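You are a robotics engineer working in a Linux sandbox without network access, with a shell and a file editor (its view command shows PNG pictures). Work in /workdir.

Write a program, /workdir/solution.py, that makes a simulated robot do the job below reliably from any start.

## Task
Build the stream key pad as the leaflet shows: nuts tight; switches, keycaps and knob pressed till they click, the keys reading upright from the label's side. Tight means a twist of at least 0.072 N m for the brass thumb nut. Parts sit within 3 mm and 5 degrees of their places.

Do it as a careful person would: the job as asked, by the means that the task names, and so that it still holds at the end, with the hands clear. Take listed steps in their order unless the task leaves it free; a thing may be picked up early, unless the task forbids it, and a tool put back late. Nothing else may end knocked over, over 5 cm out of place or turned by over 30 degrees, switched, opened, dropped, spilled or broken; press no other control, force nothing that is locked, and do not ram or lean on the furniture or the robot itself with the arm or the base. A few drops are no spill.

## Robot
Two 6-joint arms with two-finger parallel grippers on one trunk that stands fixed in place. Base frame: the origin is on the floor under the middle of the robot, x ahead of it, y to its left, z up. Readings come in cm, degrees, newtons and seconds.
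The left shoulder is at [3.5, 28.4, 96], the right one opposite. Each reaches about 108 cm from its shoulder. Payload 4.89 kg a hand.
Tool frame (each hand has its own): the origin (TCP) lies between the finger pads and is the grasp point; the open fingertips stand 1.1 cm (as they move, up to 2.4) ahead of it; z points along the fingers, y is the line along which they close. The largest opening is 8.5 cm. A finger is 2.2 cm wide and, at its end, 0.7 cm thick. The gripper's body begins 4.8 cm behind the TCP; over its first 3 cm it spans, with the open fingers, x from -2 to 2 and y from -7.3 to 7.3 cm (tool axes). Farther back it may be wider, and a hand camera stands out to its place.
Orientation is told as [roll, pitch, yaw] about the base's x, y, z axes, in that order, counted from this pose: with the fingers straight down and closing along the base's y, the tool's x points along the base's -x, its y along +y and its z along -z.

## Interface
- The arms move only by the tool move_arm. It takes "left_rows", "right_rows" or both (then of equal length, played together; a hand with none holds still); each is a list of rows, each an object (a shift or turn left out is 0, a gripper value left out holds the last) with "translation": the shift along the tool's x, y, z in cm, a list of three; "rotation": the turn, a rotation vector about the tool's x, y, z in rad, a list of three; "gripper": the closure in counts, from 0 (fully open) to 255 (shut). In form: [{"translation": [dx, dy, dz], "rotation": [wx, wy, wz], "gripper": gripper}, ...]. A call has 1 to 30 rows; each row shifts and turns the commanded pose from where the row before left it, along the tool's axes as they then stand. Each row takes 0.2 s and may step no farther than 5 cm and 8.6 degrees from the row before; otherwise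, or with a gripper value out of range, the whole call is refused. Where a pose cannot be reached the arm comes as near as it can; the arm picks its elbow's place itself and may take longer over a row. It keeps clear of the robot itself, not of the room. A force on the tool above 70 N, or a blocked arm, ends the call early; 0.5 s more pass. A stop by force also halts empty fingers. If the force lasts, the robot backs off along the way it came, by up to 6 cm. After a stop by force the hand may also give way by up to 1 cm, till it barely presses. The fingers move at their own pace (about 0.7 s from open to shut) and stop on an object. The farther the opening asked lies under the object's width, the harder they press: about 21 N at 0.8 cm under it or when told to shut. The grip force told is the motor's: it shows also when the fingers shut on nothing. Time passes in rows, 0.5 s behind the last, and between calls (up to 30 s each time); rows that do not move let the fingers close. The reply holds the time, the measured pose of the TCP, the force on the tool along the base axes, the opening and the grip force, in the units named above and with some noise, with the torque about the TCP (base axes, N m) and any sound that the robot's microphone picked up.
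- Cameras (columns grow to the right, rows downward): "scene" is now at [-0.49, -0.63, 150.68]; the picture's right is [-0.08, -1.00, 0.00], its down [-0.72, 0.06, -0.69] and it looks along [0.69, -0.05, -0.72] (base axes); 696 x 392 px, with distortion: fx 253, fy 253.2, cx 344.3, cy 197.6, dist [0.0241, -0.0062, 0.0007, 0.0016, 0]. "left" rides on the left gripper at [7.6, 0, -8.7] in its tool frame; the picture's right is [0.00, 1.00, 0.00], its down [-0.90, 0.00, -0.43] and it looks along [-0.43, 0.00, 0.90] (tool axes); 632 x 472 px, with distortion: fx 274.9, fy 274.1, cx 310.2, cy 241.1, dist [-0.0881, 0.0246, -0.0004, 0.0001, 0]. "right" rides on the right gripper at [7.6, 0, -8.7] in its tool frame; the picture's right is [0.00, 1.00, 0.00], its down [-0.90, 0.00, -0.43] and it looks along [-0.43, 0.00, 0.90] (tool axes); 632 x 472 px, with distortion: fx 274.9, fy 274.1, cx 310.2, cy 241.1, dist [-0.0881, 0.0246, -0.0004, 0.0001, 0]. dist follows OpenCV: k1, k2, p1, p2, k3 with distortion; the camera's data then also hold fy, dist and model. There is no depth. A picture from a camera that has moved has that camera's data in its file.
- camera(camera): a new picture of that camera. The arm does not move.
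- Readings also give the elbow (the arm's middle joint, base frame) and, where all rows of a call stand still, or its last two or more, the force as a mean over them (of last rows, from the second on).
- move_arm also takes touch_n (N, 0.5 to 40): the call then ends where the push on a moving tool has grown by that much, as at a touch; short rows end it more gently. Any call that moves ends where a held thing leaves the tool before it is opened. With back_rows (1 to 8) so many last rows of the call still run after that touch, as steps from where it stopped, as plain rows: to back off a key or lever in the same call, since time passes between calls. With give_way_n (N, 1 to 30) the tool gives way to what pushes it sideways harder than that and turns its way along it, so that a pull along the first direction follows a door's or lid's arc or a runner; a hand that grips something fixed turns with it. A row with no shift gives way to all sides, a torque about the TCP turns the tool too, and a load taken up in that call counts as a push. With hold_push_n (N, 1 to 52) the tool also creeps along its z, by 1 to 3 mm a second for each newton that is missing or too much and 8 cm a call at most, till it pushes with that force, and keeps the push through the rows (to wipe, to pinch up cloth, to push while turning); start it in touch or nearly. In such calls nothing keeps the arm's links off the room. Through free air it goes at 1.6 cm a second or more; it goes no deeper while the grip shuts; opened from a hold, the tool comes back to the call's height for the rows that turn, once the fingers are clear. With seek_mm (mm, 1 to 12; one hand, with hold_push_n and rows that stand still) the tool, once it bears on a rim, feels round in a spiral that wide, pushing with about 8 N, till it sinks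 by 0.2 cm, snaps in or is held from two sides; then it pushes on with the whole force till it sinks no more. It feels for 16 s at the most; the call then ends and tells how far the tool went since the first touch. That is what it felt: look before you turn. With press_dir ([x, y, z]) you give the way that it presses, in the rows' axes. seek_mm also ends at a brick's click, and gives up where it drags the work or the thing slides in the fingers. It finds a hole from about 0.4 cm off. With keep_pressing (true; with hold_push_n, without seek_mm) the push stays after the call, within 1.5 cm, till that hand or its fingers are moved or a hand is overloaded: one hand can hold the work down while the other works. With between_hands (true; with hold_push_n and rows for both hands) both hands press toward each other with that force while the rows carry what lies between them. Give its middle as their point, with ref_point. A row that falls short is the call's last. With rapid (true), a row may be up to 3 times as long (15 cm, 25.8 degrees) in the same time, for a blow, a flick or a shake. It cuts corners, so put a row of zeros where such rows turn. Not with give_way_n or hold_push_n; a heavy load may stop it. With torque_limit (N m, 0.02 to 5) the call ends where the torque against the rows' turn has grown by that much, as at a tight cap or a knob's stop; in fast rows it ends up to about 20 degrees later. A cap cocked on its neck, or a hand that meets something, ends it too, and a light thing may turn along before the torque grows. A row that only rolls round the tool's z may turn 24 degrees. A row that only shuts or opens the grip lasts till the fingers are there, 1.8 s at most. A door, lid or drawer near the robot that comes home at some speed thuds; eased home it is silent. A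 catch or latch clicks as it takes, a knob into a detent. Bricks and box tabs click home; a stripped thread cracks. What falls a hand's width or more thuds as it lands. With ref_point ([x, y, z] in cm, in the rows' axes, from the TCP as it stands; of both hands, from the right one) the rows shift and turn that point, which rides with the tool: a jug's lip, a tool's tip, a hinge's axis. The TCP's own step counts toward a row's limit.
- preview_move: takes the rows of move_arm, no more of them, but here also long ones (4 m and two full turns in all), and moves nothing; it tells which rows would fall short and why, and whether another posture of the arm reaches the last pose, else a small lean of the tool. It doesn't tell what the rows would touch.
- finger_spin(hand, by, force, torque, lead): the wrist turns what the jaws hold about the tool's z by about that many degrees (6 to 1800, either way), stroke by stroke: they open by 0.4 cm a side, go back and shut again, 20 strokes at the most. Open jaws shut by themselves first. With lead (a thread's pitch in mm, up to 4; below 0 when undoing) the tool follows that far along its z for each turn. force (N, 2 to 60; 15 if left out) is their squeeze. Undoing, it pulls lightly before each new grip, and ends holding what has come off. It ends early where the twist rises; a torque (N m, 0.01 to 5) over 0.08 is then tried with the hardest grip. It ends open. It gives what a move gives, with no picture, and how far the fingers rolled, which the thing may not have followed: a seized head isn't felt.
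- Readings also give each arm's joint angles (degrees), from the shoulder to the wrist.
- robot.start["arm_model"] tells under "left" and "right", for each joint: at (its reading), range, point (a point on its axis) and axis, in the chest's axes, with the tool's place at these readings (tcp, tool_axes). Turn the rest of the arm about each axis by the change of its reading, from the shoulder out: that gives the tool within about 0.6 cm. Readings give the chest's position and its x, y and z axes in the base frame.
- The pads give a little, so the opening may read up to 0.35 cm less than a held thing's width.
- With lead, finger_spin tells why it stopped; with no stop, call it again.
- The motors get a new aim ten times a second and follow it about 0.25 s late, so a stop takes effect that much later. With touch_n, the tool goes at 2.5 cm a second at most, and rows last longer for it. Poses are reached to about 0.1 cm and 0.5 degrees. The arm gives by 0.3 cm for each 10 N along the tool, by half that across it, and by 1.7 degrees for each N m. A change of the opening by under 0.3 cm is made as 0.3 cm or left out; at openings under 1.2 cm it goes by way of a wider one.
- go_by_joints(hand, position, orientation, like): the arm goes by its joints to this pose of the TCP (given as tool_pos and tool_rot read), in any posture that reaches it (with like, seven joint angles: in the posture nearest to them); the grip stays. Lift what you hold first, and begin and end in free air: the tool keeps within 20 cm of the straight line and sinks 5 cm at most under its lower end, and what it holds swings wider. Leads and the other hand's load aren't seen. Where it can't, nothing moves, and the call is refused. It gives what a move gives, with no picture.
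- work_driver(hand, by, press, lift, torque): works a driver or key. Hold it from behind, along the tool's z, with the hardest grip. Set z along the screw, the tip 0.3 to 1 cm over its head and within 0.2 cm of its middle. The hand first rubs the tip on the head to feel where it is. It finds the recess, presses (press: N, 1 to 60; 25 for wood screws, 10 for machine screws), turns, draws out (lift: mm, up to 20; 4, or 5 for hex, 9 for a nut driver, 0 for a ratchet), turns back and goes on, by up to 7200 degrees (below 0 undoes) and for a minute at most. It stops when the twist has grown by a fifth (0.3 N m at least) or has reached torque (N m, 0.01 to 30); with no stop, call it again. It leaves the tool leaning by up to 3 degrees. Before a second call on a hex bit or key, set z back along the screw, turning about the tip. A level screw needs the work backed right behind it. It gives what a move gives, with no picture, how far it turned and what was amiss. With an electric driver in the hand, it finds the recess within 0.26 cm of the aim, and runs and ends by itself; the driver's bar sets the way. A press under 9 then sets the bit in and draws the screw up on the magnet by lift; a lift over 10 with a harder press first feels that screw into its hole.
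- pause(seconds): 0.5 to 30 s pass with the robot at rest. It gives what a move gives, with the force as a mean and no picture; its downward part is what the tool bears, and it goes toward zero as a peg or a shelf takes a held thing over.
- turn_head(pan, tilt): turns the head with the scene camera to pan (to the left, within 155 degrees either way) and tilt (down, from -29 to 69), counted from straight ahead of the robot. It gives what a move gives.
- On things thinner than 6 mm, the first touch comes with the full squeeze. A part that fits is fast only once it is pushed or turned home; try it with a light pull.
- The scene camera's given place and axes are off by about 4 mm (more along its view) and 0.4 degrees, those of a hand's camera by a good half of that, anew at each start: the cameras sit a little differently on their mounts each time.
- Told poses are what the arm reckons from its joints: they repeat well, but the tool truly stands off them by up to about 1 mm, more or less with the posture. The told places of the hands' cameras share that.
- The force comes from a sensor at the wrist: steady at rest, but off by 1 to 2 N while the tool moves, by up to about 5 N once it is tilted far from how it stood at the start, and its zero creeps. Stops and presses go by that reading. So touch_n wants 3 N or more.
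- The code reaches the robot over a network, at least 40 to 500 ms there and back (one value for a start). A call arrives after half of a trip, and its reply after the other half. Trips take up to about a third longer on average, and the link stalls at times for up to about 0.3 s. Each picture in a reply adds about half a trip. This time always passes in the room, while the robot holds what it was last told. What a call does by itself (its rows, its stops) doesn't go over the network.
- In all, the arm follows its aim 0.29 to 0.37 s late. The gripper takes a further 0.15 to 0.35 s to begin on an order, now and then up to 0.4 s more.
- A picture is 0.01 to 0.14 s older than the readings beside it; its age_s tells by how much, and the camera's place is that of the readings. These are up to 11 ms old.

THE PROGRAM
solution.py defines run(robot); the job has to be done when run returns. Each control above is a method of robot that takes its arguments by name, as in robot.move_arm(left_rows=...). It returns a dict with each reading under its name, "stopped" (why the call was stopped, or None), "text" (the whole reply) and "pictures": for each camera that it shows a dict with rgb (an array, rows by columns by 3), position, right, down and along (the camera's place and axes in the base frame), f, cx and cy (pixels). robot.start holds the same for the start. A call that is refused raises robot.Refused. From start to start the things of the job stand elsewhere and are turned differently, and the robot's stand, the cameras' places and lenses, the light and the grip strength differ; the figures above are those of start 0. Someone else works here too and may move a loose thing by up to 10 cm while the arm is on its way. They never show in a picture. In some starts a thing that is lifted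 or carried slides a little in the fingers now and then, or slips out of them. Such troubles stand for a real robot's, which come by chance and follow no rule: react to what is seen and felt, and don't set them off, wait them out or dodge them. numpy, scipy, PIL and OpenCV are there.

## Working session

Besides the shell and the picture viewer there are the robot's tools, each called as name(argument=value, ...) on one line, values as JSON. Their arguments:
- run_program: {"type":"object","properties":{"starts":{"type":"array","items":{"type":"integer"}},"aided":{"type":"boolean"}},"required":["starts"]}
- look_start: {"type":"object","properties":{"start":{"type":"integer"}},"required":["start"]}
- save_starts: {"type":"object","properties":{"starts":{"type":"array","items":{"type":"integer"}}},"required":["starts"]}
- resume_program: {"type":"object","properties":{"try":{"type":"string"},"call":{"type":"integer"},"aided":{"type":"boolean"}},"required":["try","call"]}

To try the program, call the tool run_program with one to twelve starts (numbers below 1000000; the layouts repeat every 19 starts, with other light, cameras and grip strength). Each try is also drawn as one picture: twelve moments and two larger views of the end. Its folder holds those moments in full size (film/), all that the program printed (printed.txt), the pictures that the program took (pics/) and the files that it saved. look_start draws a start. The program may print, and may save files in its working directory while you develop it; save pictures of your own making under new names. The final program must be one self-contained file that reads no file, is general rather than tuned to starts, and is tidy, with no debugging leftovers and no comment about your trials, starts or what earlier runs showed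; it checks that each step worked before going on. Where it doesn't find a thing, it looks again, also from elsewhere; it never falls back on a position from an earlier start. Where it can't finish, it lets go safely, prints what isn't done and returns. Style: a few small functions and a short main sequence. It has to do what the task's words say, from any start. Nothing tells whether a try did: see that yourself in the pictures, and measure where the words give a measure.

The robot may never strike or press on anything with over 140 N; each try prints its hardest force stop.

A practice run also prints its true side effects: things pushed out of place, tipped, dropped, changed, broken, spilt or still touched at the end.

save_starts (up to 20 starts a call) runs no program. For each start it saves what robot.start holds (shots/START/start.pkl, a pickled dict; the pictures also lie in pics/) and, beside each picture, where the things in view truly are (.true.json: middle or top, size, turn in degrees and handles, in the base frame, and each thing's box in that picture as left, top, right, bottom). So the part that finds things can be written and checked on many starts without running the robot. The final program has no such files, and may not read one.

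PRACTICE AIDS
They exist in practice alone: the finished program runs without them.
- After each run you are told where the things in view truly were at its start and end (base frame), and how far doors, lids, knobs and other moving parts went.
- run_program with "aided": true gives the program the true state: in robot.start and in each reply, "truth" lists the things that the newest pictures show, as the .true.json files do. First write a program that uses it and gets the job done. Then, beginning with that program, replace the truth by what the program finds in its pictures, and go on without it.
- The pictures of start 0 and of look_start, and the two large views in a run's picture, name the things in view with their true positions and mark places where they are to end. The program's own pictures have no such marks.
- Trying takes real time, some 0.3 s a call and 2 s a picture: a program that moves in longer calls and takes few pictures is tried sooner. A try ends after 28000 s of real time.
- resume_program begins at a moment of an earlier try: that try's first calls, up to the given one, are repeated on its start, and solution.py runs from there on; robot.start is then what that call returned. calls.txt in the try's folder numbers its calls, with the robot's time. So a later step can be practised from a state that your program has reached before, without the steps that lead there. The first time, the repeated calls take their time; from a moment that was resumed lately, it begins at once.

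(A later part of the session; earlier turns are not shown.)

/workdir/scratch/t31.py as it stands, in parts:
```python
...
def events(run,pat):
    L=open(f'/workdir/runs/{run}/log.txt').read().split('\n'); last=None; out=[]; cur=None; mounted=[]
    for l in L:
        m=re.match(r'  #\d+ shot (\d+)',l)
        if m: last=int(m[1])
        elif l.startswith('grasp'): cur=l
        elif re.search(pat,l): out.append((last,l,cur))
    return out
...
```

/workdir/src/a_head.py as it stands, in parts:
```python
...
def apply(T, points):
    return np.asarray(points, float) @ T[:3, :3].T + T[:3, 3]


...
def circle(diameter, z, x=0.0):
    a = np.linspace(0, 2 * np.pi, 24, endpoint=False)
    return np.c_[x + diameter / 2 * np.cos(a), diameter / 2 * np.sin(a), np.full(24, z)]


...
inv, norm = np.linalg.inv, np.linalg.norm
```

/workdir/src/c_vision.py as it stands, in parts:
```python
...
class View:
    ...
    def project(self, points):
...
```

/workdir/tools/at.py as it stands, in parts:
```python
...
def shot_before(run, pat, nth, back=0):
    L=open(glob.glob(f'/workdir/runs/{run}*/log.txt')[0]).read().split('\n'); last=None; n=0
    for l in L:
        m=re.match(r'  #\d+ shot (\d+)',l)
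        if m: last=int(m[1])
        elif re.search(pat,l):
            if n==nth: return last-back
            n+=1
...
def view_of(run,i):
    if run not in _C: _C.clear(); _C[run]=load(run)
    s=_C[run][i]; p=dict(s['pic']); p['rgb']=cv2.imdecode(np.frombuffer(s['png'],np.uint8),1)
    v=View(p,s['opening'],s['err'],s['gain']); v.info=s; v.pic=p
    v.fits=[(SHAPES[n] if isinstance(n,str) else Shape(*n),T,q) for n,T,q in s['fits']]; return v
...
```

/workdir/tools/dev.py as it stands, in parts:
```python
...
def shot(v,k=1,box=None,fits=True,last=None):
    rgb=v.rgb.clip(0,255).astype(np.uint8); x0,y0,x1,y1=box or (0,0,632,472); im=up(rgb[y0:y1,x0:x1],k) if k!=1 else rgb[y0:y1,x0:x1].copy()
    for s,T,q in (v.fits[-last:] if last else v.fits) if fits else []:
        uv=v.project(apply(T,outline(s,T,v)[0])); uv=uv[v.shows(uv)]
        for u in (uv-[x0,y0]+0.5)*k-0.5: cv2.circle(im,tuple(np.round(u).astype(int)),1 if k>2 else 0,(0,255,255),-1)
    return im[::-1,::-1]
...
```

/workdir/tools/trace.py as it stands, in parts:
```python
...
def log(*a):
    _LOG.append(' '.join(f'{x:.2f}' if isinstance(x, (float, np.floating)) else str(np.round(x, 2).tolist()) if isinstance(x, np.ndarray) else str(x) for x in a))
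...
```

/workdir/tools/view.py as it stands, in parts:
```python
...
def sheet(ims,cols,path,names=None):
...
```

run_program(starts=[57,58,59,60,61,62,63,65,67,68,70,72], aided=true)

```text
start 57: the program ran to its end; ended at 1117 s after 517 calls; force stops 0; side effects: none; picture: runs/013_start57/film.png
truly, at the start (base frame, cm): stream pad base middle [79.5, -3.5, 74.2], turned -17.0 degrees; pink foam sheet middle [84.2, 20.1, 73.7], turned -90.0 degrees; green circuit board middle [76.2, 20.0, 74.4], turned -90.0 degrees; silver switch plate middle [68.2, 20.0, 73.7], turned -90.0 degrees; brass thumb nut middle [83.4, -11.8, 73.3], turned -76.0 degrees; brass thumb nut middle [99.4, -25.8, 72.6], turned -15.0 degrees; red pad switch middle [73.2, -16.2, 73.5], turned 133.0 degrees; red pad keycap middle [64.9, 4.1, 73.2], turned 56.0 degrees; blue pad switch middle [68.1, -35.2, 72.8], turned 147.0 degrees; blue pad keycap middle [67.5, -25.0, 73.2], turned 54.0 degrees; yellow pad switch middle [62.6, -9.5, 73.5], turned 128.0 degrees; yellow pad keycap middle [69.1, -11.5, 73.2], turned 38.0 degrees; black volume knob middle [81.2, -23.7, 73.5], turned -9.0 degrees; key pad kit board middle [74.8, -0.5, 72.7], turned -90.0 degrees
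truly, at the end (base frame, cm): stream pad base middle [71.8, -1.8, 74.2], turned 15.0 degrees; pink foam sheet middle [71.8, -1.7, 74.3], turned 15.0 degrees; green circuit board middle [71.8, -1.7, 75.4], turned 15.0 degrees; silver switch plate middle [71.7, -1.7, 74.9], turned 15.0 degrees; brass thumb nut middle [64.7, -3.7, 75.7], turned -103.0 degrees; brass thumb nut middle [79.0, 0.2, 75.7], turned -29.0 degrees; red pad switch middle [67.3, -2.9, 75.4], turned 105.0 degrees; red pad keycap middle [67.3, -2.9, 76.3], turned 16.0 degrees; blue pad switch middle [69.7, -2.2, 75.4], turned -165.0 degrees; blue pad keycap middle [69.7, -2.2, 76.3], turned 16.0 degrees; yellow pad switch middle [72.1, -1.6, 75.4], turned 106.0 degrees; yellow pad keycap middle [72.1, -1.6, 76.3], turned 16.0 degrees; black volume knob middle [75.7, -0.6, 76.4], turned 9.0 degrees
done

start 58: the program ran to its end; ended at 1387 s after 640 calls; force stops 0; side effects: none; picture: runs/013_start58/film.png
truly, at the start (base frame, cm): stream pad base middle [75.4, 6.9, 74.2], turned -3.0 degrees; pink foam sheet middle [89.5, 24.5, 73.7], turned -90.0 degrees; green circuit board middle [81.5, 24.5, 74.4], turned -90.0 degrees; silver switch plate middle [73.5, 24.5, 73.7], turned -90.0 degrees; brass thumb nut middle [103.8, -24.0, 72.6], turned 23.0 degrees; brass thumb nut middle [90.7, -24.1, 73.3], turned -134.0 degrees; red pad switch middle [79.1, -25.7, 73.5], turned 101.0 degrees; red pad keycap middle [74.0, -14.0, 73.2], turned 130.0 degrees; blue pad switch middle [66.3, -23.1, 73.5], turned -12.0 degrees; blue pad keycap middle [67.2, -0.4, 73.2], turned -88.0 degrees; yellow pad switch middle [67.6, -12.7, 73.5], turned 165.0 degrees; yellow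 pad keycap middle [65.9, 13.6, 73.2], turned -150.0 degrees; black volume knob middle [99.2, -2.8, 72.8], turned -168.0 degrees; key pad kit board middle [80.0, 4.0, 72.7], turned -90.0 degrees
truly, at the end (base frame, cm): stream pad base middle [75.2, 5.6, 74.2], turned -45.0 degrees; pink foam sheet middle [75.1, 5.7, 74.3], turned -45.0 degrees; green circuit board middle [75.2, 5.6, 75.4], turned -45.0 degrees; silver switch plate middle [75.2, 5.7, 74.9], turned -45.0 degrees; brass thumb nut middle [80.4, 0.4, 75.7], turned -1.0 degrees; brass thumb nut middle [69.9, 10.8, 75.7], turned -141.0 degrees; red pad switch middle [71.9, 8.9, 75.4], turned 44.0 degrees; red pad keycap middle [71.9, 8.9, 76.3], turned -45.0 degrees; blue pad switch middle [73.7, 7.2, 75.4], turned -45.0 degrees; blue pad keycap middle [73.7, 7.2, 76.3], turned -46.0 degrees; yellow pad switch middle [75.4, 5.4, 75.4], turned 134.0 degrees; yellow pad keycap middle [75.4, 5.4, 76.3], turned -47.0 degrees; black volume knob middle [78.1, 2.7, 76.4], turned 131.0 degrees
the nut does not sit right
the red keycap does not sit right
the blue keycap does not sit right
the right arm fell short
done

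start 59: the program ran to its end; ended at 1735 s after 766 calls; force stops 0; side effects: none; picture: runs/013_start59/film.png
truly, at the start (base frame, cm): stream pad base middle [78.1, 4.5, 74.2], turned -101.0 degrees; pink foam sheet middle [84.5, 29.5, 73.7], turned -90.0 degrees; green circuit board middle [76.5, 29.5, 74.4], turned -90.0 degrees; silver switch plate middle [68.5, 29.5, 73.7], turned -90.0 degrees; brass thumb nut middle [90.7, 8.2, 72.9], turned 2.0 degrees; brass thumb nut middle [85.4, -6.7, 73.3], turned -111.0 degrees; red pad switch middle [58.7, 0.3, 72.7], turned -90.0 degrees; red pad keycap middle [70.1, -8.8, 73.2], turned 115.0 degrees; blue pad switch middle [62.7, -6.7, 73.5], turned 137.0 degrees; blue pad keycap middle [66.1, 8.2, 73.2], turned -177.0 degrees; yellow pad switch middle [66.7, -14.5, 73.5], turned -125.0 degrees; yellow pad keycap middle [68.6, 11.9, 73.2], turned 100.0 degrees; black volume knob middle [94.1, -4.7, 72.8], turned 48.0 degrees; key pad kit board middle [75.0, 9.0, 72.7], turned -90.0 degrees
truly, at the end (base frame, cm): stream pad base middle [75.6, 3.7, 74.2], turned -86.0 degrees; pink foam sheet middle [75.6, 3.7, 74.3], turned -86.0 degrees; green circuit board middle [75.7, 3.8, 75.4], turned -86.0 degrees; silver switch plate middle [75.7, 3.8, 74.9], turned -86.0 degrees; brass thumb nut middle [76.0, -3.7, 75.7], turned -46.0 degrees; brass thumb nut middle [75.1, 11.1, 75.7], turned -123.0 degrees; red pad switch middle [75.4, 8.4, 75.4], turned -86.0 degrees; red pad keycap middle [75.4, 8.4, 76.3], turned -87.0 degrees; blue pad switch middle [75.5, 5.9, 75.4], turned -176.0 degrees; blue pad keycap middle [75.5, 5.9, 76.3], turned -87.0 degrees; yellow pad switch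 middle [75.7, 3.4, 75.4], turned -87.0 degrees; yellow pad keycap middle [75.7, 3.4, 76.3], turned -88.0 degrees; black volume knob middle [75.9, -0.3, 76.4], turned -12.0 degrees
the foam does not sit right
the foam does not go over the studs
the foam does not go over the studs
the yellow switch has slipped out of the fingers
the red keycap does not sit right
done

start 60: the program ran to its end; ended at 1192 s after 582 calls; force stops 0; side effects: none; picture: runs/013_start60/film.png
truly, at the start (base frame, cm): stream pad base middle [81.7, -10.1, 74.2], turned 178.0 degrees; pink foam sheet middle [89.5, 14.5, 73.7], turned -90.0 degrees; green circuit board middle [81.5, 14.5, 74.4], turned -90.0 degrees; silver switch plate middle [73.5, 14.5, 73.7], turned -90.0 degrees; brass thumb nut middle [96.4, -36.0, 72.6], turned 162.0 degrees; brass thumb nut middle [102.1, -6.0, 72.6], turned 87.0 degrees; red pad switch middle [79.3, -17.0, 73.5], turned 146.0 degrees; red pad keycap middle [78.2, -28.2, 73.2], turned 100.0 degrees; blue pad switch middle [75.8, -37.4, 72.8], turned 128.0 degrees; blue pad keycap middle [66.6, 7.0, 73.2], turned 40.0 degrees; yellow pad switch middle [68.9, -4.8, 73.5], turned -49.0 degrees; yellow pad keycap middle [73.8, -30.4, 73.2], turned 111.0 degrees; black volume knob middle [86.5, -31.1, 73.5], turned -109.0 degrees
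truly, at the end (base frame, cm): stream pad base middle [74.8, -6.0, 74.2], turned -120.0 degrees; pink foam sheet middle [74.8, -6.0, 74.3], turned 60.0 degrees; green circuit board middle [74.8, -5.9, 75.4], turned -120.0 degrees; silver switch plate middle [74.8, -5.9, 74.9], turned -120.0 degrees; brass thumb nut middle [78.5, 0.4, 75.7], turned 163.0 degrees; brass thumb nut middle [71.1, -12.4, 75.7], turned 36.0 degrees; red pad switch middle [79.3, -17.0, 73.5], turned 146.0 degrees; red pad keycap middle [78.2, -28.2, 73.2], turned 100.0 degrees; blue pad switch middle [75.8, -37.4, 72.8], turned 128.0 degrees; blue pad keycap middle [66.6, 7.0, 73.2], turned 40.0 degrees; yellow pad switch middle [69.0, -4.8, 73.5], turned -49.0 degrees; yellow pad keycap middle [73.8, -30.4, 73.2], turned 112.0 degrees; black volume knob middle [86.5, -31.1, 73.5], turned -109.0 degrees
the foam does not sit right
the pad has moved
the circuit board has slipped out of the fingers
the fingers missed the circuit board
the nut is not where it was seen
the nut is not on its stud
the nut is not on its stud
the nut is not on its stud
the nut is not on its stud
the nut is not on its stud
not done giving up on the nut

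start 61: the program ran to its end; ended at 1312 s after 567 calls; force stops 0; side effects: none; picture: runs/013_start61/film.png
truly, at the start (base frame, cm): stream pad base middle [79.3, -14.6, 74.2], turned 0.0 degrees; pink foam sheet middle [89.5, 9.5, 73.7], turned -90.0 degrees; green circuit board middle [81.4, 18.3, 74.0], turned 76.0 degrees; silver switch plate middle [73.5, 9.5, 73.7], turned -90.0 degrees; brass thumb nut middle [100.6, -33.6, 72.6], turned -175.0 degrees; brass thumb nut middle [88.9, -42.5, 72.6], turned 69.0 degrees; red pad switch middle [72.6, -21.6, 73.5], turned -44.0 degrees; red pad keycap middle [63.5, -12.7, 72.5], turned -124.0 degrees; blue pad switch middle [67.6, -20.7, 73.5], turned 38.0 degrees; blue pad keycap middle [63.8, -18.1, 72.8], turned 123.0 degrees; yellow pad switch middle [78.8, -35.8, 73.5], turned 165.0 degrees; yellow pad keycap middle [84.4, -40.2, 73.2], turned -157.0 degrees; black volume knob middle [96.0, -17.0, 73.2], turned 11.0 degrees; key pad kit board middle [80.0, -11.0, 72.7], turned -90.0 degrees
truly, at the end (base frame, cm): stream pad base middle [75.6, -6.4, 74.2], turned 45.0 degrees; pink foam sheet middle [75.6, -6.4, 74.3], turned 45.0 degrees; green circuit board middle [75.6, -6.3, 75.4], turned 45.0 degrees; silver switch plate middle [75.7, -6.4, 74.9], turned 45.0 degrees; brass thumb nut middle [80.8, -1.2, 75.7], turned -172.0 degrees; brass thumb nut middle [70.3, -11.6, 75.7], turned 105.0 degrees; red pad switch middle [72.4, -9.6, 75.4], turned -46.0 degrees; red pad keycap middle [72.4, -9.6, 76.3], turned 44.0 degrees; blue pad keycap middle [74.2, -7.8, 76.3], turned 45.0 degrees; yellow pad keycap middle [75.9, -6.1, 76.3], turned 44.0 degrees; black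 volume knob middle [78.6, -3.5, 76.4], turned 47.0 degrees
done

start 62: the program ran to its end; ended at 1353 s after 673 calls; force stops 0; side effects: none; picture: runs/013_start62/film.png
truly, at the start (base frame, cm): stream pad base middle [80.4, 3.0, 74.2], turned -17.0 degrees; pink foam sheet middle [84.1, 19.9, 73.7], turned -91.0 degrees; green circuit board middle [76.1, 20.0, 74.4], turned -91.0 degrees; silver switch plate middle [68.1, 20.2, 73.7], turned -91.0 degrees; brass thumb nut middle [98.7, -28.4, 72.6], turned -7.0 degrees; brass thumb nut middle [82.5, -26.9, 73.3], turned -123.0 degrees; red pad switch middle [61.4, -1.7, 73.5], turned -36.0 degrees; red pad keycap middle [67.2, -10.9, 73.2], turned -79.0 degrees; blue pad switch middle [67.4, -5.3, 73.5], turned 48.0 degrees; blue pad keycap middle [60.8, -8.2, 73.2], turned -97.0 degrees; yellow pad switch middle [78.0, -32.4, 72.8], turned -118.0 degrees; yellow pad keycap middle [61.2, -15.0, 73.2], turned -179.0 degrees; black volume knob middle [95.0, -7.8, 72.8], turned 176.0 degrees; orange t-shirt middle [95.8, 46.8, 74.8], its own corners (two of the hem, then the upper outer ends) [[84.8, 51.5, 72.2], [96.2, 41.1, 72.1], [94.1, 43.0, 73.7], [92.0, 54.9, 72.1]], the middle of its top edge [102.6, 44.6, 72.6], 21% lying open; key pad kit board middle [74.3, -0.4, 72.7], turned -91.0 degrees
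truly, at the end (base frame, cm): stream pad base middle [72.5, 2.3, 74.2], turned -19.0 degrees; pink foam sheet middle [72.5, 2.3, 74.3], turned -19.0 degrees; green circuit board middle [72.5, 2.3, 75.4], turned -19.0 degrees; silver switch plate middle [72.5, 2.2, 74.9], turned -19.0 degrees; brass thumb nut middle [79.5, -0.1, 75.7], turned -24.0 degrees; brass thumb nut middle [65.5, 4.7, 75.7], turned -136.0 degrees; red pad switch middle [68.2, 3.7, 75.4], turned -109.0 degrees; red pad keycap middle [68.2, 3.7, 76.3], turned -19.0 degrees; blue pad switch middle [70.6, 2.9, 75.4], turned -19.0 degrees; blue pad keycap middle [70.6, 2.9, 76.3], turned -19.0 degrees; yellow pad switch middle [72.9, 2.1, 75.4], turned -109.0 degrees; yellow pad keycap middle [72.9, 2.1, 76.3], turned -18.0 degrees; black volume knob middle [76.4, 0.9, 76.4], turned 134.0 degrees
the foam does not sit right
the nut does not get tight
the red keycap does not sit right
the right arm fell short
done

start 63: the program ran to its end; ended at 712 s after 373 calls; force stops 0; side effects: none; picture: runs/013_start63/film.png
truly, at the start (base frame, cm): stream pad base middle [73.5, 1.9, 74.2], turned 33.0 degrees; pink foam sheet middle [83.6, 20.3, 73.7], turned -89.0 degrees; green circuit board middle [75.6, 20.2, 74.4], turned -89.0 degrees; silver switch plate middle [67.6, 20.1, 73.7], turned -89.0 degrees; brass thumb nut middle [86.8, -29.8, 73.3], turned 135.0 degrees; brass thumb nut middle [82.9, -12.5, 73.3], turned -80.0 degrees; red pad switch middle [66.1, -10.8, 73.5], turned -63.0 degrees; red pad keycap middle [61.0, -22.3, 73.2], turned -114.0 degrees; blue pad switch middle [75.3, -32.1, 72.8], turned -24.0 degrees; blue pad keycap middle [62.2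, -18.2, 73.2], turned -16.0 degrees; yellow pad switch middle [65.7, -23.5, 73.5], turned 39.0 degrees; yellow pad keycap middle [60.1, 10.0, 73.2], turned 148.0 degrees; black volume knob middle [88.6, -11.9, 73.5], turned -74.0 degrees; folded purple t-shirt middle [97.0, -48.2, 75.1], turned -89.0 degrees; folded purple t-shirt middle [96.4, -47.6, 73.0], turned -91.0 degrees
truly, at the end (base frame, cm): stream pad base middle [73.6, 1.7, 74.2], turned 35.0 degrees; pink foam sheet middle [73.7, 1.7, 74.3], turned 35.0 degrees; green circuit board middle [73.7, 1.7, 75.4], turned 35.0 degrees; silver switch plate middle [73.7, 1.7, 74.9], turned 35.0 degrees; brass thumb nut middle [62.7, 0.4, 73.6], turned 130.0 degrees; brass thumb nut middle [65.6, -4.3, 73.3], turned 110.0 degrees; red pad switch middle [66.2, -10.8, 73.5], turned -63.0 degrees; red pad keycap middle [61.0, -22.3, 73.2], turned -114.0 degrees; blue pad switch middle [75.3, -32.1, 72.8], turned -24.0 degrees; blue pad keycap middle [62.2, -18.2, 73.2], turned -16.0 degrees; yellow pad switch middle [65.7, -23.6, 73.5], turned 39.0 degrees; yellow pad keycap middle [60.1, 10.0, 73.2], turned 148.0 degrees; black volume knob middle [88.6, -11.9, 73.5], turned -74.0 degrees
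the nut is not between the fingers
the nut is not between the fingers
the nut is not between the fingers
something is in the way of the nut
something is in the way of the nut
not done giving up on the nut

start 65: the program ran to its end; ended at 770 s after 315 calls; force stops 0; side effects: none; picture: runs/013_start65/film.png
truly, at the start (base frame, cm): stream pad base middle [72.4, 7.6, 74.2], turned -155.0 degrees; pink foam sheet middle [86.2, 23.4, 73.7], turned -91.0 degrees; green circuit board middle [78.2, 23.5, 74.4], turned -91.0 degrees; silver switch plate middle [70.2, 23.6, 73.7], turned -91.0 degrees; brass thumb nut middle [81.9, -23.5, 73.3], turned -178.0 degrees; brass thumb nut middle [86.3, -12.2, 73.3], turned 116.0 degrees; red pad switch middle [72.9, -17.3, 73.5], turned 112.0 degrees; red pad keycap middle [78.8, -11.6, 73.2], turned 57.0 degrees; blue pad switch middle [68.7, -31.2, 72.8], turned 65.0 degrees; blue pad keycap middle [76.7, -27.5, 72.9], turned 88.0 degrees; yellow pad switch middle [61.7, -7.2, 73.5], turned 59.0 degrees; yellow pad keycap middle [66.9, -7.1, 73.2], turned 141.0 degrees; black volume knob middle [91.0, -19.0, 73.5], turned 158.0 degrees; key pad kit board middle [76.4, 3.0, 72.7], turned -91.0 degrees
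truly, at the end (base frame, cm): stream pad base middle [72.1, 7.6, 74.2], turned -155.0 degrees; pink foam sheet middle [72.1, 7.6, 74.3], turned 25.0 degrees; green circuit board middle [72.1, 7.6, 75.4], turned -155.0 degrees; silver switch plate middle [72.1, 7.6, 74.9], turned -155.0 degrees; brass thumb nut middle [78.8, 10.7, 75.8], turned 7.0 degrees; brass thumb nut middle [65.4, 4.5, 75.7], turned 89.0 degrees; red pad switch middle [72.9, -17.3, 73.5], turned 112.0 degrees; red pad keycap middle [78.8, -11.6, 73.2], turned 57.0 degrees; blue pad switch middle [68.7, -31.2, 72.8], turned 65.0 degrees; blue pad keycap middle [76.7, -27.6, 72.9], turned 89.0 degrees; yellow pad switch middle [61.7, -7.2, 73.5], turned 59.0 degrees; yellow pad keycap middle [66.9, -7.1, 73.2], turned 141.0 degrees; black volume knob middle [91.0, -19.0, 73.5], turned 158.0 degrees
the nut is not on its stud
the nut is not on its stud
the nut is not on its stud
the nut is not on its stud
the nut is not on its stud
not done giving up on the nut

start 67: the program ran to its end; ended at 1542 s after 596 calls; force stops 0; side effects: none; picture: runs/013_start67/film.png
truly, at the start (base frame, cm): stream pad base middle [92.0, 10.0, 74.1], turned 178.0 degrees; pink foam sheet middle [89.5, 29.5, 73.7], turned -90.0 degrees; green circuit board middle [81.5, 29.5, 74.4], turned -90.0 degrees; silver switch plate middle [73.5, 29.5, 73.7], turned -90.0 degrees; brass thumb nut middle [95.7, 17.8, 72.9], turned 25.0 degrees; brass thumb nut middle [85.4, -16.1, 73.3], turned 48.0 degrees; red pad switch middle [69.0, -5.6, 73.5], turned -149.0 degrees; red pad keycap middle [72.6, 6.0, 73.2], turned 122.0 degrees; blue pad switch middle [65.2, 2.4, 73.5], turned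 124.0 degrees; blue pad keycap middle [74.0, 1.0, 73.2], turned -133.0 degrees; yellow pad switch middle [68.0, -17.3, 73.5], turned 116.0 degrees; yellow pad keycap middle [63.7, 21.0, 72.5], turned 21.0 degrees; black volume knob middle [104.1, -18.6, 72.8], turned -92.0 degrees; key pad kit board middle [80.0, 9.0, 72.7], turned -90.0 degrees
truly, at the end (base frame, cm): stream pad base middle [75.6, -7.4, 74.2], turned -136.0 degrees; pink foam sheet middle [75.6, -7.4, 74.3], turned -136.0 degrees; green circuit board middle [75.6, -7.4, 75.4], turned -136.0 degrees; silver switch plate middle [75.6, -7.4, 74.9], turned -136.0 degrees; brass thumb nut middle [70.3, -12.6, 75.7], turned -151.0 degrees; brass thumb nut middle [80.9, -2.2, 75.7], turned 20.0 degrees; red pad keycap middle [78.9, -4.2, 76.3], turned -135.0 degrees; blue pad switch middle [77.1, -6.0, 75.4], turned -136.0 degrees; blue pad keycap middle [77.1, -6.0, 76.3], turned -135.0 degrees; yellow pad switch middle [75.4, -7.7, 75.4], turned 135.0 degrees; yellow pad keycap middle [75.4, -7.7, 76.3], turned -135.0 degrees; black volume knob middle [72.7, -10.3, 76.4], turned -63.0 degrees
the circuit board has slipped out of the fingers
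done

start 68: the program ran to its end; ended at 514 s after 235 calls; force stops 0; side effects: none; picture: runs/013_start68/film.png
truly, at the start (base frame, cm): stream pad base middle [88.2, -14.1, 74.2], turned 136.0 degrees; pink foam sheet middle [93.3, 10.9, 73.7], turned -91.0 degrees; green circuit board middle [87.5, 9.8, 74.4], turned 94.0 degrees; silver switch plate middle [77.3, 11.2, 73.7], turned -91.0 degrees; brass thumb nut middle [101.4, -9.7, 72.6], turned -112.0 degrees; brass thumb nut middle [94.0, -25.6, 73.3], turned 92.0 degrees; red pad switch middle [83.2, -40.8, 72.7], turned 85.0 degrees; red pad keycap middle [86.2, -27.9, 73.2], turned 16.0 degrees; blue pad switch middle [76.6, -23.8, 73.5], turned -10.0 degrees; blue pad keycap middle [74.1, -32.8, 73.2], turned 22.0 degrees; yellow pad switch middle [82.0, -27.1, 73.5], turned -19.0 degrees; yellow pad keycap middle [82.4, -31.0, 73.2], turned 19.0 degrees; black volume knob middle [95.6, -33.8, 73.5], turned -54.0 degrees; key pad kit board middle [83.5, -9.4, 72.7], turned -91.0 degrees
truly, at the end (base frame, cm): stream pad base middle [77.7, -9.5, 74.2], turned -120.0 degrees; pink foam sheet middle [73.1, -7.0, 72.9], turned 60.0 degrees; green circuit board middle [87.5, 9.8, 74.4], turned 94.0 degrees; silver switch plate middle [77.3, 11.2, 73.7], turned -91.0 degrees; brass thumb nut middle [101.4, -9.7, 72.6], turned -112.0 degrees; red pad switch middle [83.2, -40.8, 72.7], turned 85.0 degrees; red pad keycap middle [86.2, -27.9, 73.2], turned 16.0 degrees; blue pad keycap middle [74.1, -32.8, 73.2], turned 22.0 degrees; yellow pad switch middle [82.0, -27.1, 73.5], turned -19.0 degrees; yellow pad keycap middle [82.4, -31.0, 73.2], turned 19.0 degrees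; black volume knob middle [95.6, -33.8, 73.5], turned -54.0 degrees
the foam has slipped out of the fingers
something is in the way of the foam
something is in the way of the foam
something is in the way of the foam
something is in the way of the foam
not done giving up on the foam

start 70: the program ran to its end; ended at 1648 s after 699 calls; force stops 0; side effects: none; picture: runs/013_start70/film.png
truly, at the start (base frame, cm): stream pad base middle [85.4, -7.5, 74.2], turned 43.0 degrees; pink foam sheet middle [84.1, 15.4, 73.7], turned -88.0 degrees; green circuit board middle [76.1, 15.1, 74.4], turned -88.0 degrees; silver switch plate middle [68.1, 14.9, 73.7], turned -88.0 degrees; brass thumb nut middle [81.9, -37.2, 72.6], turned 171.0 degrees; brass thumb nut middle [91.7, -32.9, 72.9], turned 33.0 degrees; red pad switch middle [69.2, -35.4, 73.5], turned 125.0 degrees; red pad keycap middle [69.1, -7.4, 73.2], turned -165.0 degrees; blue pad switch middle [74.8, -29.4, 73.5], turned -78.0 degrees; blue pad keycap middle [65.6, -10.9, 73.2], turned -23.0 degrees; yellow pad switch middle [66.5, -18.7, 73.5], turned -130.0 degrees; yellow pad keycap middle [69.1, -23.2, 73.2], turned -106.0 degrees; black volume knob middle [82.0, -23.4, 73.5], turned 59.0 degrees; key pad kit board middle [75.2, -5.4, 72.7], turned -88.0 degrees; orange t-shirt middle [95.8, 41.9, 74.8], its own corners (two of the hem, then the upper outer ends) [[84.7, 46.5, 72.2], [96.2, 36.1, 72.1], [94.1, 38.0, 73.7], [92.0, 49.9, 72.1]], the middle of its top edge [102.6, 39.6, 72.6], 21% lying open
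truly, at the end (base frame, cm): stream pad base middle [76.8, -5.4, 74.2], turned 59.0 degrees; pink foam sheet middle [76.8, -5.5, 74.3], turned -121.0 degrees; green circuit board middle [76.9, -5.5, 75.4], turned 59.0 degrees; silver switch plate middle [76.9, -5.5, 74.9], turned 59.0 degrees; brass thumb nut middle [73.0, -11.8, 75.7], turned 77.0 degrees; brass thumb nut middle [80.6, 0.9, 75.7], turned -2.0 degrees; red pad switch middle [74.5, -9.4, 75.4], turned 150.0 degrees; red pad keycap middle [74.5, -9.4, 76.3], turned 59.0 degrees; blue pad switch middle [75.8, -7.3, 75.4], turned -31.0 degrees; blue pad keycap middle [75.8, -7.3, 76.3], turned 59.0 degrees; yellow pad switch middle [77.1, -5.1, 75.4], turned -121.0 degrees; yellow pad keycap middle [77.1, -5.1, 76.3], turned 59.0 degrees; black volume knob middle [79.0, -2.0, 76.4], turned 122.0 degrees
the foam does not go over the studs
the fingers missed the knob
the right arm fell short
the right arm fell short
the right arm fell short
the right arm fell short
not done giving up on the knob

start 72: the program ran to its end; ended at 1555 s after 631 calls; force stops 0; side effects: none; picture: runs/013_start72/film.png
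truly, at the start (base frame, cm): stream pad base middle [78.1, 5.6, 74.2], turned 157.0 degrees; pink foam sheet middle [85.0, 24.2, 73.7], turned -91.0 degrees; green circuit board middle [77.0, 24.3, 74.4], turned -91.0 degrees; silver switch plate middle [69.0, 24.4, 73.7], turned -91.0 degrees; brass thumb nut middle [84.6, -20.0, 73.3], turned -70.0 degrees; brass thumb nut middle [89.4, -17.7, 73.3], turned 7.0 degrees; red pad switch middle [57.5, -18.2, 72.7], turned -98.0 degrees; red pad keycap middle [61.3, -13.5, 73.2], turned 123.0 degrees; blue pad switch middle [65.5, -8.2, 73.5], turned 1.0 degrees; blue pad keycap middle [76.2, -26.1, 73.2], turned 5.0 degrees; yellow pad switch middle [67.9, -25.8, 73.5], turned 173.0 degrees; yellow pad keycap middle [60.4, -6.4, 73.2], turned -34.0 degrees; black volume knob middle [89.7, -13.0, 73.5], turned 120.0 degrees; key pad kit board middle [75.2, 3.8, 72.7], turned -91.0 degrees; orange t-shirt middle [95.8, 51.8, 74.8], its own corners (two of the hem, then the upper outer ends) [[84.8, 56.5, 72.2], [96.2, 46.1, 72.1], [94.1, 48.0, 73.7], [92.0, 59.9, 72.1]], the middle of its top edge [102.6, 49.6, 72.6], 21% lying open
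truly, at the end (base frame, cm): stream pad base middle [73.7, 3.9, 74.2], turned 148.0 degrees; pink foam sheet middle [73.7, 3.9, 74.3], turned -31.0 degrees; green circuit board middle [73.8, 3.9, 75.4], turned 149.0 degrees; silver switch plate middle [73.8, 3.8, 74.9], turned 149.0 degrees; brass thumb nut middle [67.4, 7.7, 75.7], turned -65.0 degrees; red pad switch middle [77.7, 1.5, 75.4], turned 149.0 degrees; red pad keycap middle [77.7, 1.5, 76.3], turned 149.0 degrees; blue pad switch middle [75.6, 2.8, 75.4], turned -30.0 degrees; blue pad keycap middle [75.6, 2.8, 76.3], turned 149.0 degrees; yellow pad switch middle [73.4, 4.1, 75.4], turned 150.0 degrees; yellow pad keycap middle [73.4, 4.1, 76.3], turned 150.0 degrees; black volume knob middle [70.3, 6.0, 76.4], turned 80.0 degrees
the circuit board has slipped out of the fingers
the red keycap does not sit right
the right arm fell short
done
```

```bash
cd /workdir; grep -h '^real' runs/013*/log.txt | tr '\n' ' '; cat > scratch/stats.py <<'EOF'
import re,glob,sys,numpy as np
np.set_printoptions(precision=2,suppress=True,linewidth=170)
S={}
for f in sorted(glob.glob(f'runs/{sys.argv[1]}*/log.txt')):
    cur=''
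    for l in open(f):
        if l.startswith('STEP'): cur=re.sub('red |blue |yellow ','',' '.join(l.split()[2:-4]))
        m=re.match(r'(held|down|sits|sought|pushed|clicked|top|pressed|track) ',l)
        if m:
            l=l.replace('True','1').replace('False','0')
            S.setdefault((m[1],cur),[]).append([float(x) for x in re.findall(r'-?\d+\.?\d*',l)])
for k in sorted(S):
    a=np.array(S[k]); n=a.shape[1]
    if k[0]=='track': a=a[:,[0,1,5,6,7]]
    if k[0] in('down','sought'): a=a[:,:3]
    print(*k,len(a),'min',a.min(0),'med',np.median(a,0),'max',a.max(0)) if k[0]!='sits' and k[0]!='held' else print(*k,len(a),'med',np.median(a,0),'sd',a.std(0)[:6],'min',a.min(0)[6:8])
EOF
python3 scratch/stats.py 013 | sed 's/  */ /g; s/\[ /[/g; s/ \]/]/g'
```

```text
real 2817 real 3269 real 4369 real 2849 real 3249 real 3330 real 1491 real 2169 real 3483 real 928 real 3779 real 3795 clicked keycap 24 min [0. -0.17] med [1. 0.04] max [1. 0.41]
clicked knob 8 min [1. -0.53] med [1. -0.1] max [1. -0.08]
clicked switch 23 min [0. -0.2] med [1. -0.03] max [1. 0.05]
down circuit board 11 min [-0.44 -0.06 -1.17] med [-0.01 0. -0.27] max [0.07 0.03 -0.17]
down foam 17 min [-0.06 -0.08 -2.] med [-0.01 0.02 -1.77] max [0.06 0.06 -0.18]
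down keycap 24 min [-0.09 -0.06 -0.7] med [-0.01 0. -0.17] max [0.1 0.07 -0.05]
down knob 8 min [-0.07 -0.03 -0.63] med [-0.01 0.03 -0.52] max [0.02 0.05 -0.04]
down nut 23 min [-0.1 -0.05 -0.55] med [-0.01 0. -0.4] max [0.07 0.04 -0.17]
down plate 11 min [-0.07 -0.08 -0.56] med [-0.03 0. 0.04] max [0.01 0.03 0.08]
down switch 24 min [-0.08 -0.04 -0.51] med [-0.01 0. -0.28] max [0.03 0.03 -0.08]
held circuit board 11 med [0.01 0. 0. 0.14 0.14 0. 0.95 4.8] sd [0.04 0.02 0.02 0.42 0.12 0.15] min [0.91 4.79]
held foam 17 med [-0.03 -0.01 0.21 0.07 -0.16 0.14 0.92 3.63] sd [0.06 0.02 0.07 0.8 0.49 0.36] min [0.82 3.52]
held keycap 24 med [0.03 0. 0. 0. -0.06 0. 0.77 1.73] sd [0.06 0. 0. 0. 0.19 0.] min [0.48 1.59]
held knob 8 med [0.03 0. 0. 0. -0.28 0. 0.88 2.16] sd [0.03 0. 0. 0. 0.84 0.] min [0.68 2.12]
held nut 23 med [0.02 0. 0. 0. -0.71 0. 0.94 1.85] sd [0.05 0. 0. 0. 0.27 0.] min [0.49 1.78]
held plate 11 med [0. 0. -0.02 0.16 0.02 -0.01 0.98 4.8] sd [0.04 0.01 0.03 0.19 0.08 0.11] min [0.93 4.79]
held switch 24 med [0.03 0. 0. 0. 0.27 0. 0.46 1.47] sd [0.08 0. 0. 0. 0.41 0.] min [0.27 1.28]
pressed keycap 24 min [-0.06] med [0.02] max [0.09]
pressed knob 14 min [-0.13] med [-0.06] max [0.]
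pressed switch 24 min [-0.1] med [-0.04] max [0.03]
pushed keycap 24 min [-0.03] med [0.16] max [0.57]
pushed knob 8 min [-0.] med [0.08] max [0.58]
pushed switch 24 min [-0.05] med [0.11] max [0.5]
sits circuit board 11 med [-0.01 -0.01 0.13 -0.15 -0.05 0.02 0.87 0.87] sd [0.06 0.02 0.04 1.27 0.2 0.05] min [0.73 0.73]
sits foam 14 med [0.02 0.01 0.18 0.12 0.14 -0.02 0.92 0.92] sd [0.07 0.12 0.23 2.6 0.16 1.33] min [0.39 0.39]
sits keycap 29 med [0.02 0. 0.01 0. 0. -0.11 0.97 0.69 0.92 0.14 0.62 0.16] sd [0.07 0.01 0.03 0. 0. 0.6] min [0.51 0.32]
sits knob 15 med [0.02 0. -0.06 0. 0. 0.01 0.91 0.94] sd [0.04 0.03 0.17 0. 0. 0.32] min [0.22 0.58]
sits nut 43 med [-0.01 -0.01 -0.1 0. 0. 0.02 0.88 0.54] sd [0.07 0.17 0.21 0. 0. 0.52] min [0.2 0.]
sits plate 11 med [0.04 0.01 -0.05 -0.11 -0.06 0.06 0.91 0.91] sd [0.05 0.04 0.04 0.25 0.11 0.47] min [0.73 0.73]
sits switch 24 med [0. -0.01 -0.05 0. 0. 0.05 0.78 0.81] sd [0.06 0.04 0.07 0. 0. 0.47] min [0.42 0.67]
sought circuit board 1 min [-0.11 0.02 -0.13] med [-0.11 0.02 -0.13] max [-0.11 0.02 -0.13]
sought foam 9 min [-0.33 -0.31 -1.16] med [0.04 0.03 -0.49] max [0.97 0.75 -0.3]
sought keycap 2 min [0.05 -0.32 -0.49] med [0.1 -0.15 -0.45] max [0.14 0.03 -0.41]
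sought knob 3 min [-0.17 0.02 -0.07] med [-0.08 0.02 0.] max [0.04 0.05 0.03]
sought plate 1 min [-0.15 0.15 0.14] med [-0.15 0.15 0.14] max [-0.15 0.15 0.14]
sought switch 5 min [-0.4 -0.45 -0.19] med [-0.25 -0.03 -0.06] max [0.39 0.37 -0.]
top keycap 24 min [0.] med [0.07] max [0.23]
top knob 14 min [-0.11] med [-0.04] max [0.03]
top switch 24 min [-0.03] med [0.02] max [0.13]
track circuit board 11 min [-0.08 -0.02 -0.25 0.76 72.53] med [-0.01 0.01 0. 0.89 72.64] max [0.08 0.05 0.1 0.96 72.67]
track foam 18 min [-0.22 -0.26 -4.26 0.07 72.48] med [0.01 0. 0. 0.88 72.62] max [0.06 0.35 2.36 0.96 72.69]
track keycap 53 min [-0.12 -0.27 -1.27 0.47 72.56] med [0.01 0. 0. 0.76 72.76] max [0.14 0.29 1.24 0.93 72.89]
track knob 23 min [-0.16 -0.17 -1.22 0.63 72.56] med [0. 0. -0.01 0.82 72.77] max [0.2 0.23 1.25 0.94 72.86]
track nut 66 min [-0.23 -0.26 -1.11 0.37 72.52] med [0.01 -0.01 0. 0.78 72.78] max [0.26 0.28 2.07 0.97 73.19]
track plate 11 min [-0.11 -0.03 -0.14 0.75 72.53] med [-0.02 -0.01 0.02 0.82 72.7] max [0.08 0.17 0.12 0.93 72.78]
track switch 48 min [-0.19 -0.3 -0.93 0.58 72.66] med [0.01 0. -0.02 0.79 72.77] max [0.19 0.3 0.38 0.93 72.9]
```

```bash
cd /workdir; for f in runs/013*/log.txt; do echo "${f:14:2}: $(sed -n '/^STEP 0/,/^STEP 1 /p' $f | grep -E '^(held|down|sought|sits|TROUBLE)' | sed 's/, /,/g; s/-0\.0\([],]\)/0\1/g; s/0\.0\([],]\)/0\1/g; s/TROUBLE the foam/!!/' | sed -E 's/^(down) \[[^,]*,[^,]*,([^,]*),.*/\1 \2/; s/^(sought \[[^,]*,[^,]*,[^,]*),.*/\1]/' | tr '\n' ' ' | sed 's/ held/\n    held/g')"; done
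```

```text
57: held [-0.04,0,0.2,0.17,-0.53,0.28] 0.86 3.56 down -0.41 sits foam [0.05,-0.02,0.28,-0.29,0.3,0.01] 0.96 0.96  
58: held [0.01,-0.05,0.28,-0.63,-0.16,0.74] 0.92 3.52 down -0.54 sits foam [-0.08,0,0.07,0.09,0.16,0.11] 0.93 0.93  
59: held [0.01,-0.01,0.2,1.18,-0.17,0.14] 0.92 3.64 down -1.79 sought [0.97,0.37,-0.46] sits foam [0.12,-0.33,0.11,1.57,0.01,2.35] 0.72 0.72  !! does not sit right
    held [-0.07,-0.01,0.23,0.17,-0.12,0.02] 0.94 3.64 down -1.9 sought [-0.33,-0.01,-1.16] !! does not go over the studs
    held [-0.06,-0.01,0.24,0.64,0,-0.15] 0.93 3.64 down -1.92 sought [-0.33,0.03,-1.16] !! does not go over the studs
    held [-0.07,-0.02,0.15,-0.44,-1.41,-0.68] 0.82 3.64 down -0.49 sits foam [0.08,0.02,0.19,1.59,0.08,0.04] 0.92 0.92  
60: held [0.11,-0.02,0.25,-1.72,-0.16,0.39] 0.84 3.67 down -1.85 sought [0.61,0.75,-0.49] sits foam [0.02,0.11,1.03,5.57,-0.2,-0.06] 0.39 0.39  !! does not sit right TROUBLE the pad has moved
    held [-0.02,0.01,0.39,0.98,0.18,0.17] 0.94 3.63 down -0.45 sits foam [0.02,0.01,0.21,-3.25,0.24,-0.02] 0.92 0.92  
61: held [-0.01,0,0.14,0.07,-1.12,0.14] 0.84 3.64 down -1.77 sought [-0.05,0.01,-0.3] sits foam [-0.03,-0.01,0.17,3.15,0.22,-0.03] 0.92 0.92  
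62: held [-0.03,-0.01,0.24,-0.55,0.19,-0.19] 0.95 3.59 down -1.86 sought [0.2,-0.31,-0.46] sits foam [0.19,0.25,0.12,-2.85,0.35,-4.41] 0.87 0.87  !! does not sit right
    held [-0.03,0,0.07,-0.26,-0.14,0.4] 0.94 4.81 down -0.18 sits foam [0.01,0.01,0.22,-3.88,0.01,-0.2] 0.95 0.95  
63: held [0.11,0.02,0.15,-0.02,-0.4,-0.09] 0.94 3.60 down -0.41 sits foam [0.02,0.02,0.14,2.84,-0.15,0.09] 0.90 0.90  
65: held [-0.06,-0.02,0.12,-0.12,-0.85,-0.07] 0.91 3.60 down -0.39 sits foam [-0.05,-0.01,0.26,0.44,0.23,-0.14] 0.84 0.84  
67: held [-0.05,0,0.25,-0.53,0.07,0.99] 0.82 3.65 down -2.0 sought [0.04,-0.02,-0.52] sits foam [0.05,0.02,0.08,0.15,-0.08,-0.15] 0.85 0.85  
68: !! has slipped out of the fingers TROUBLE something is in the way of the foam TROUBLE something is in the way of the foam TROUBLE something is in the way of the foam TROUBLE something is in the way of the foam 
70: held [-0.09,0.01,0.25,1.31,-0.06,0.27] 0.93 3.57 down -1.94 sought [-0.05,0.05,-0.59] !! does not go over the studs
    held [-0.15,0.01,0.21,1.56,0.27,0.25] 0.97 3.57 down -1.93 sought [0.07,0.09,-0.49] sits foam [0.08,-0.04,0.18,-1.71,0.11,0.04] 0.95 0.95  
72: held [-0.03,-0.01,0.17,0.29,-1.09,0.1] 0.82 3.60 down -0.41 sits foam [0.02,0.03,0.23,-1.98,0.23,-0.02] 0.94 0.94  
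```

```bash
cd /workdir; cat > scratch/t38.py <<'EOF'
exec(open('/workdir/scratch/t31.py').read().split("def pad_shape")[0])
ims=[];names=[]
for run in sorted(os.listdir('runs')):
    if not run.startswith('013'): continue
    ev=events(run,'^(held|down)')
    for (i,l,cur),(_,l2,_) in zip(ev,ev[1:]):
        if l.startswith('held') and 'foam' in cur:
            v=view_of(run,i); S,T,q=v.fits[-1]; pad=view_of(run,i-1).fits[-1][1]
            x=7.4*np.sign((inv(pad)@v.pose)[0,3]); c=v.project(apply(pad,(x,0,3.0))).round().astype(int)
            k=8; im=up((255*(v.rgb[c[1]-14:c[1]+14,c[0]-14:c[0]+14].clip(0,255)/255)**0.7).astype(np.uint8),k)
            for P,col in ((apply(pad,circle(0.45,3.0,x)),(0,255,255)),(apply(T,np.concatenate(S.rims)),(0,255,0))):
                for u in (v.project(P)-(c-14)+0.5)*k-0.5: cv2.circle(im,tuple(np.round(u).astype(int)),1,col,-1)
            ims.append(im); names.append(run[-2:]+' '+l2.split(',')[2])
sheet(ims,6,'scratch/a.png',names)
EOF
python3 scratch/t38.py
```

```text
(no output)
```

View /workdir/scratch/a.png

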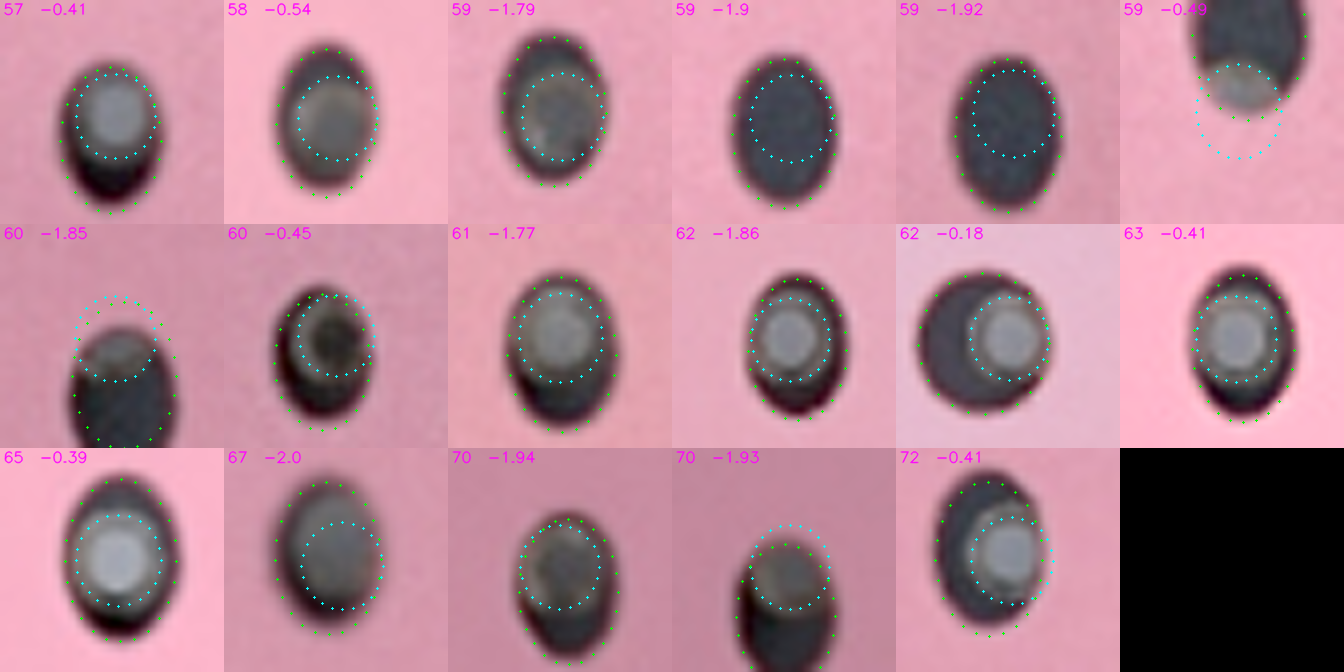

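```bash
cd /workdir; grep -E "^sits (nut|.*keycap|knob|.*switch)" runs/013*/log.txt | python3 -c "
import sys,re
for l in sys.stdin:
    v=[float(x) for x in re.findall(r'-?\d+\.?\d*',l.split('sits')[1])]
    if v[6]<0.55 or v[7]<0.45 or abs(v[2])>0.22 or abs(v[0])>0.15 or abs(v[1])>0.15: print(l[14:16],l.split('sits')[1].split('[')[0],v[:3],v[5:])
" | sed 's/, /,/g' | awk '{c[$1$2$3]++; if (c[$1$2$3]<=3) print}' | cut -c1-110 | uniq | head -40; python3 tools/at.py 3 60,120,570,330 1 013_start65:^sits.nut:2:1 013_start65:^sits.nut:2:0; python3 - <<'EOF'
exec(open('/workdir/tools/at.py').read().split("if sys.argv[0]")[0])
ims=[];names=[]
for run,pat,n in (('013_start65','^sits nut',2),('013_start60','^sits nut',3),('013_start58','^sits nut',0),('013_start58','^sits red keycap',0),('013_start62','^sits red keycap',0),('013_start72','^sits red keycap',0)):
    for b in (1,0):
        v=view_of(run,shot_before(run,pat,n,b)); S,T,q=v.fits[0]; c=v.project(apply(T,(0,0,0.6))).round().astype(int)
        v.fits=[]; ims.append(shot(v,2.5,(c[0]-50,c[1]-50,c[0]+50,c[1]+50))); names.append(run[-2:])
sheet(ims,6,'scratch/a.png',names)
EOF
```

```text
58  nut  [-0.06,-0.05,-0.3] [0.34,0.84,0.46]
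58  red keycap  [-0.05,0.0,0.02] [-0.51,0.93,0.35,0.9100000262260437,0.15000000596046448,0.5899999737739563,0.
58  red keycap  [-0.08,0.0,-0.02] [-0.18,0.96,0.41,0.9100000262260437,0.14000000059604645,0.6600000262260437,0
58  blue keycap  [0.08,-0.0,0.01] [-0.59,0.97,0.37,0.9100000262260437,0.20000000298023224,0.6000000238418579,0
58  yellow keycap  [-0.05,0.02,0.13] [-1.93,0.51,1.08,0.9399999976158142,0.019999999552965164,0.81000000238418
59  nut  [0.02,-0.08,-0.1] [-1.4,0.94,0.44]
59  red keycap  [-0.01,-0.0,0.02] [-0.42,0.95,0.32,0.8999999761581421,0.10999999940395355,0.44999998807907104,
60  nut  [-0.11,-0.11,-0.05] [0.01,0.97,0.4]
60  nut  [-0.05,0.07,-0.02] [-0.04,1.0,0.43]
60  nut  [0.01,0.38,-0.53] [-0.14,0.81,0.9]
60  nut  [0.04,0.4,-0.55] [0.0,0.83,0.91]
60  nut  [0.03,0.39,-0.54] [0.01,0.91,0.91]
60  nut  [0.02,0.38,-0.55] [0.0,0.75,0.89]
60  nut  [0.03,0.37,-0.51] [-0.0,0.85,0.91]
61  nut  [0.03,0.01,-0.11] [0.32,0.96,0.43]
61  nut  [-0.02,0.0,-0.14] [-0.09,0.97,0.43]
61  red switch  [-0.05,-0.01,-0.11] [-0.28,0.42,0.79]
62  nut  [0.05,-0.02,-0.09] [0.34,0.85,0.44]
62  red keycap  [0.12,-0.0,-0.01] [-0.61,1.0,0.34,0.9200000166893005,0.14000000059604645,0.6299999952316284,0.
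63  nut  [0.11,-0.03,-0.18] [0.1,0.24,0.0]
63  nut  [0.11,-0.05,-0.17] [0.26,0.2,0.0]
63  nut  [0.14,-0.04,-0.22] [0.31,0.22,0.0]
63  nut  [-0.19,0.68,0.09] [-2.07,0.24,0.0]
65  nut  [-0.03,-0.08,-0.6] [-0.18,0.99,0.45]
65  nut  [-0.13,-0.08,-0.56] [0.02,0.9,0.45]
65  nut  [-0.13,-0.07,-0.54] [-0.04,0.95,0.44]
65  nut  [-0.14,-0.07,-0.55] [0.04,0.95,0.44]
65  nut  [-0.16,-0.08,-0.58] [-0.02,0.96,0.45]
67  blue switch  [0.0,0.03,0.04] [-0.59,0.49,0.81]
70  nut  [-0.01,0.06,0.03] [-0.0,0.98,0.41]
70  nut  [-0.02,0.04,-0.0] [0.16,0.96,0.42]
70  knob  [-0.04,-0.06,0.63] [0.01,0.22,0.58]
72  nut  [0.03,0.04,-0.19] [-0.1,0.88,0.44]
72  nut  [0.01,-0.05,-0.17] [0.05,0.88,0.43]
72  blue switch  [0.18,-0.16,0.28] [1.31,0.46,0.68]
72  red keycap  [0.0,-0.01,0.01] [-0.19,0.87,0.36,0.9100000262260437,0.11999999731779099,0.6200000047683716,0.
72  red keycap  [-0.03,-0.0,0.02] [-0.04,0.95,0.44,0.9100000262260437,0.11999999731779099,0.5400000214576721,0
```

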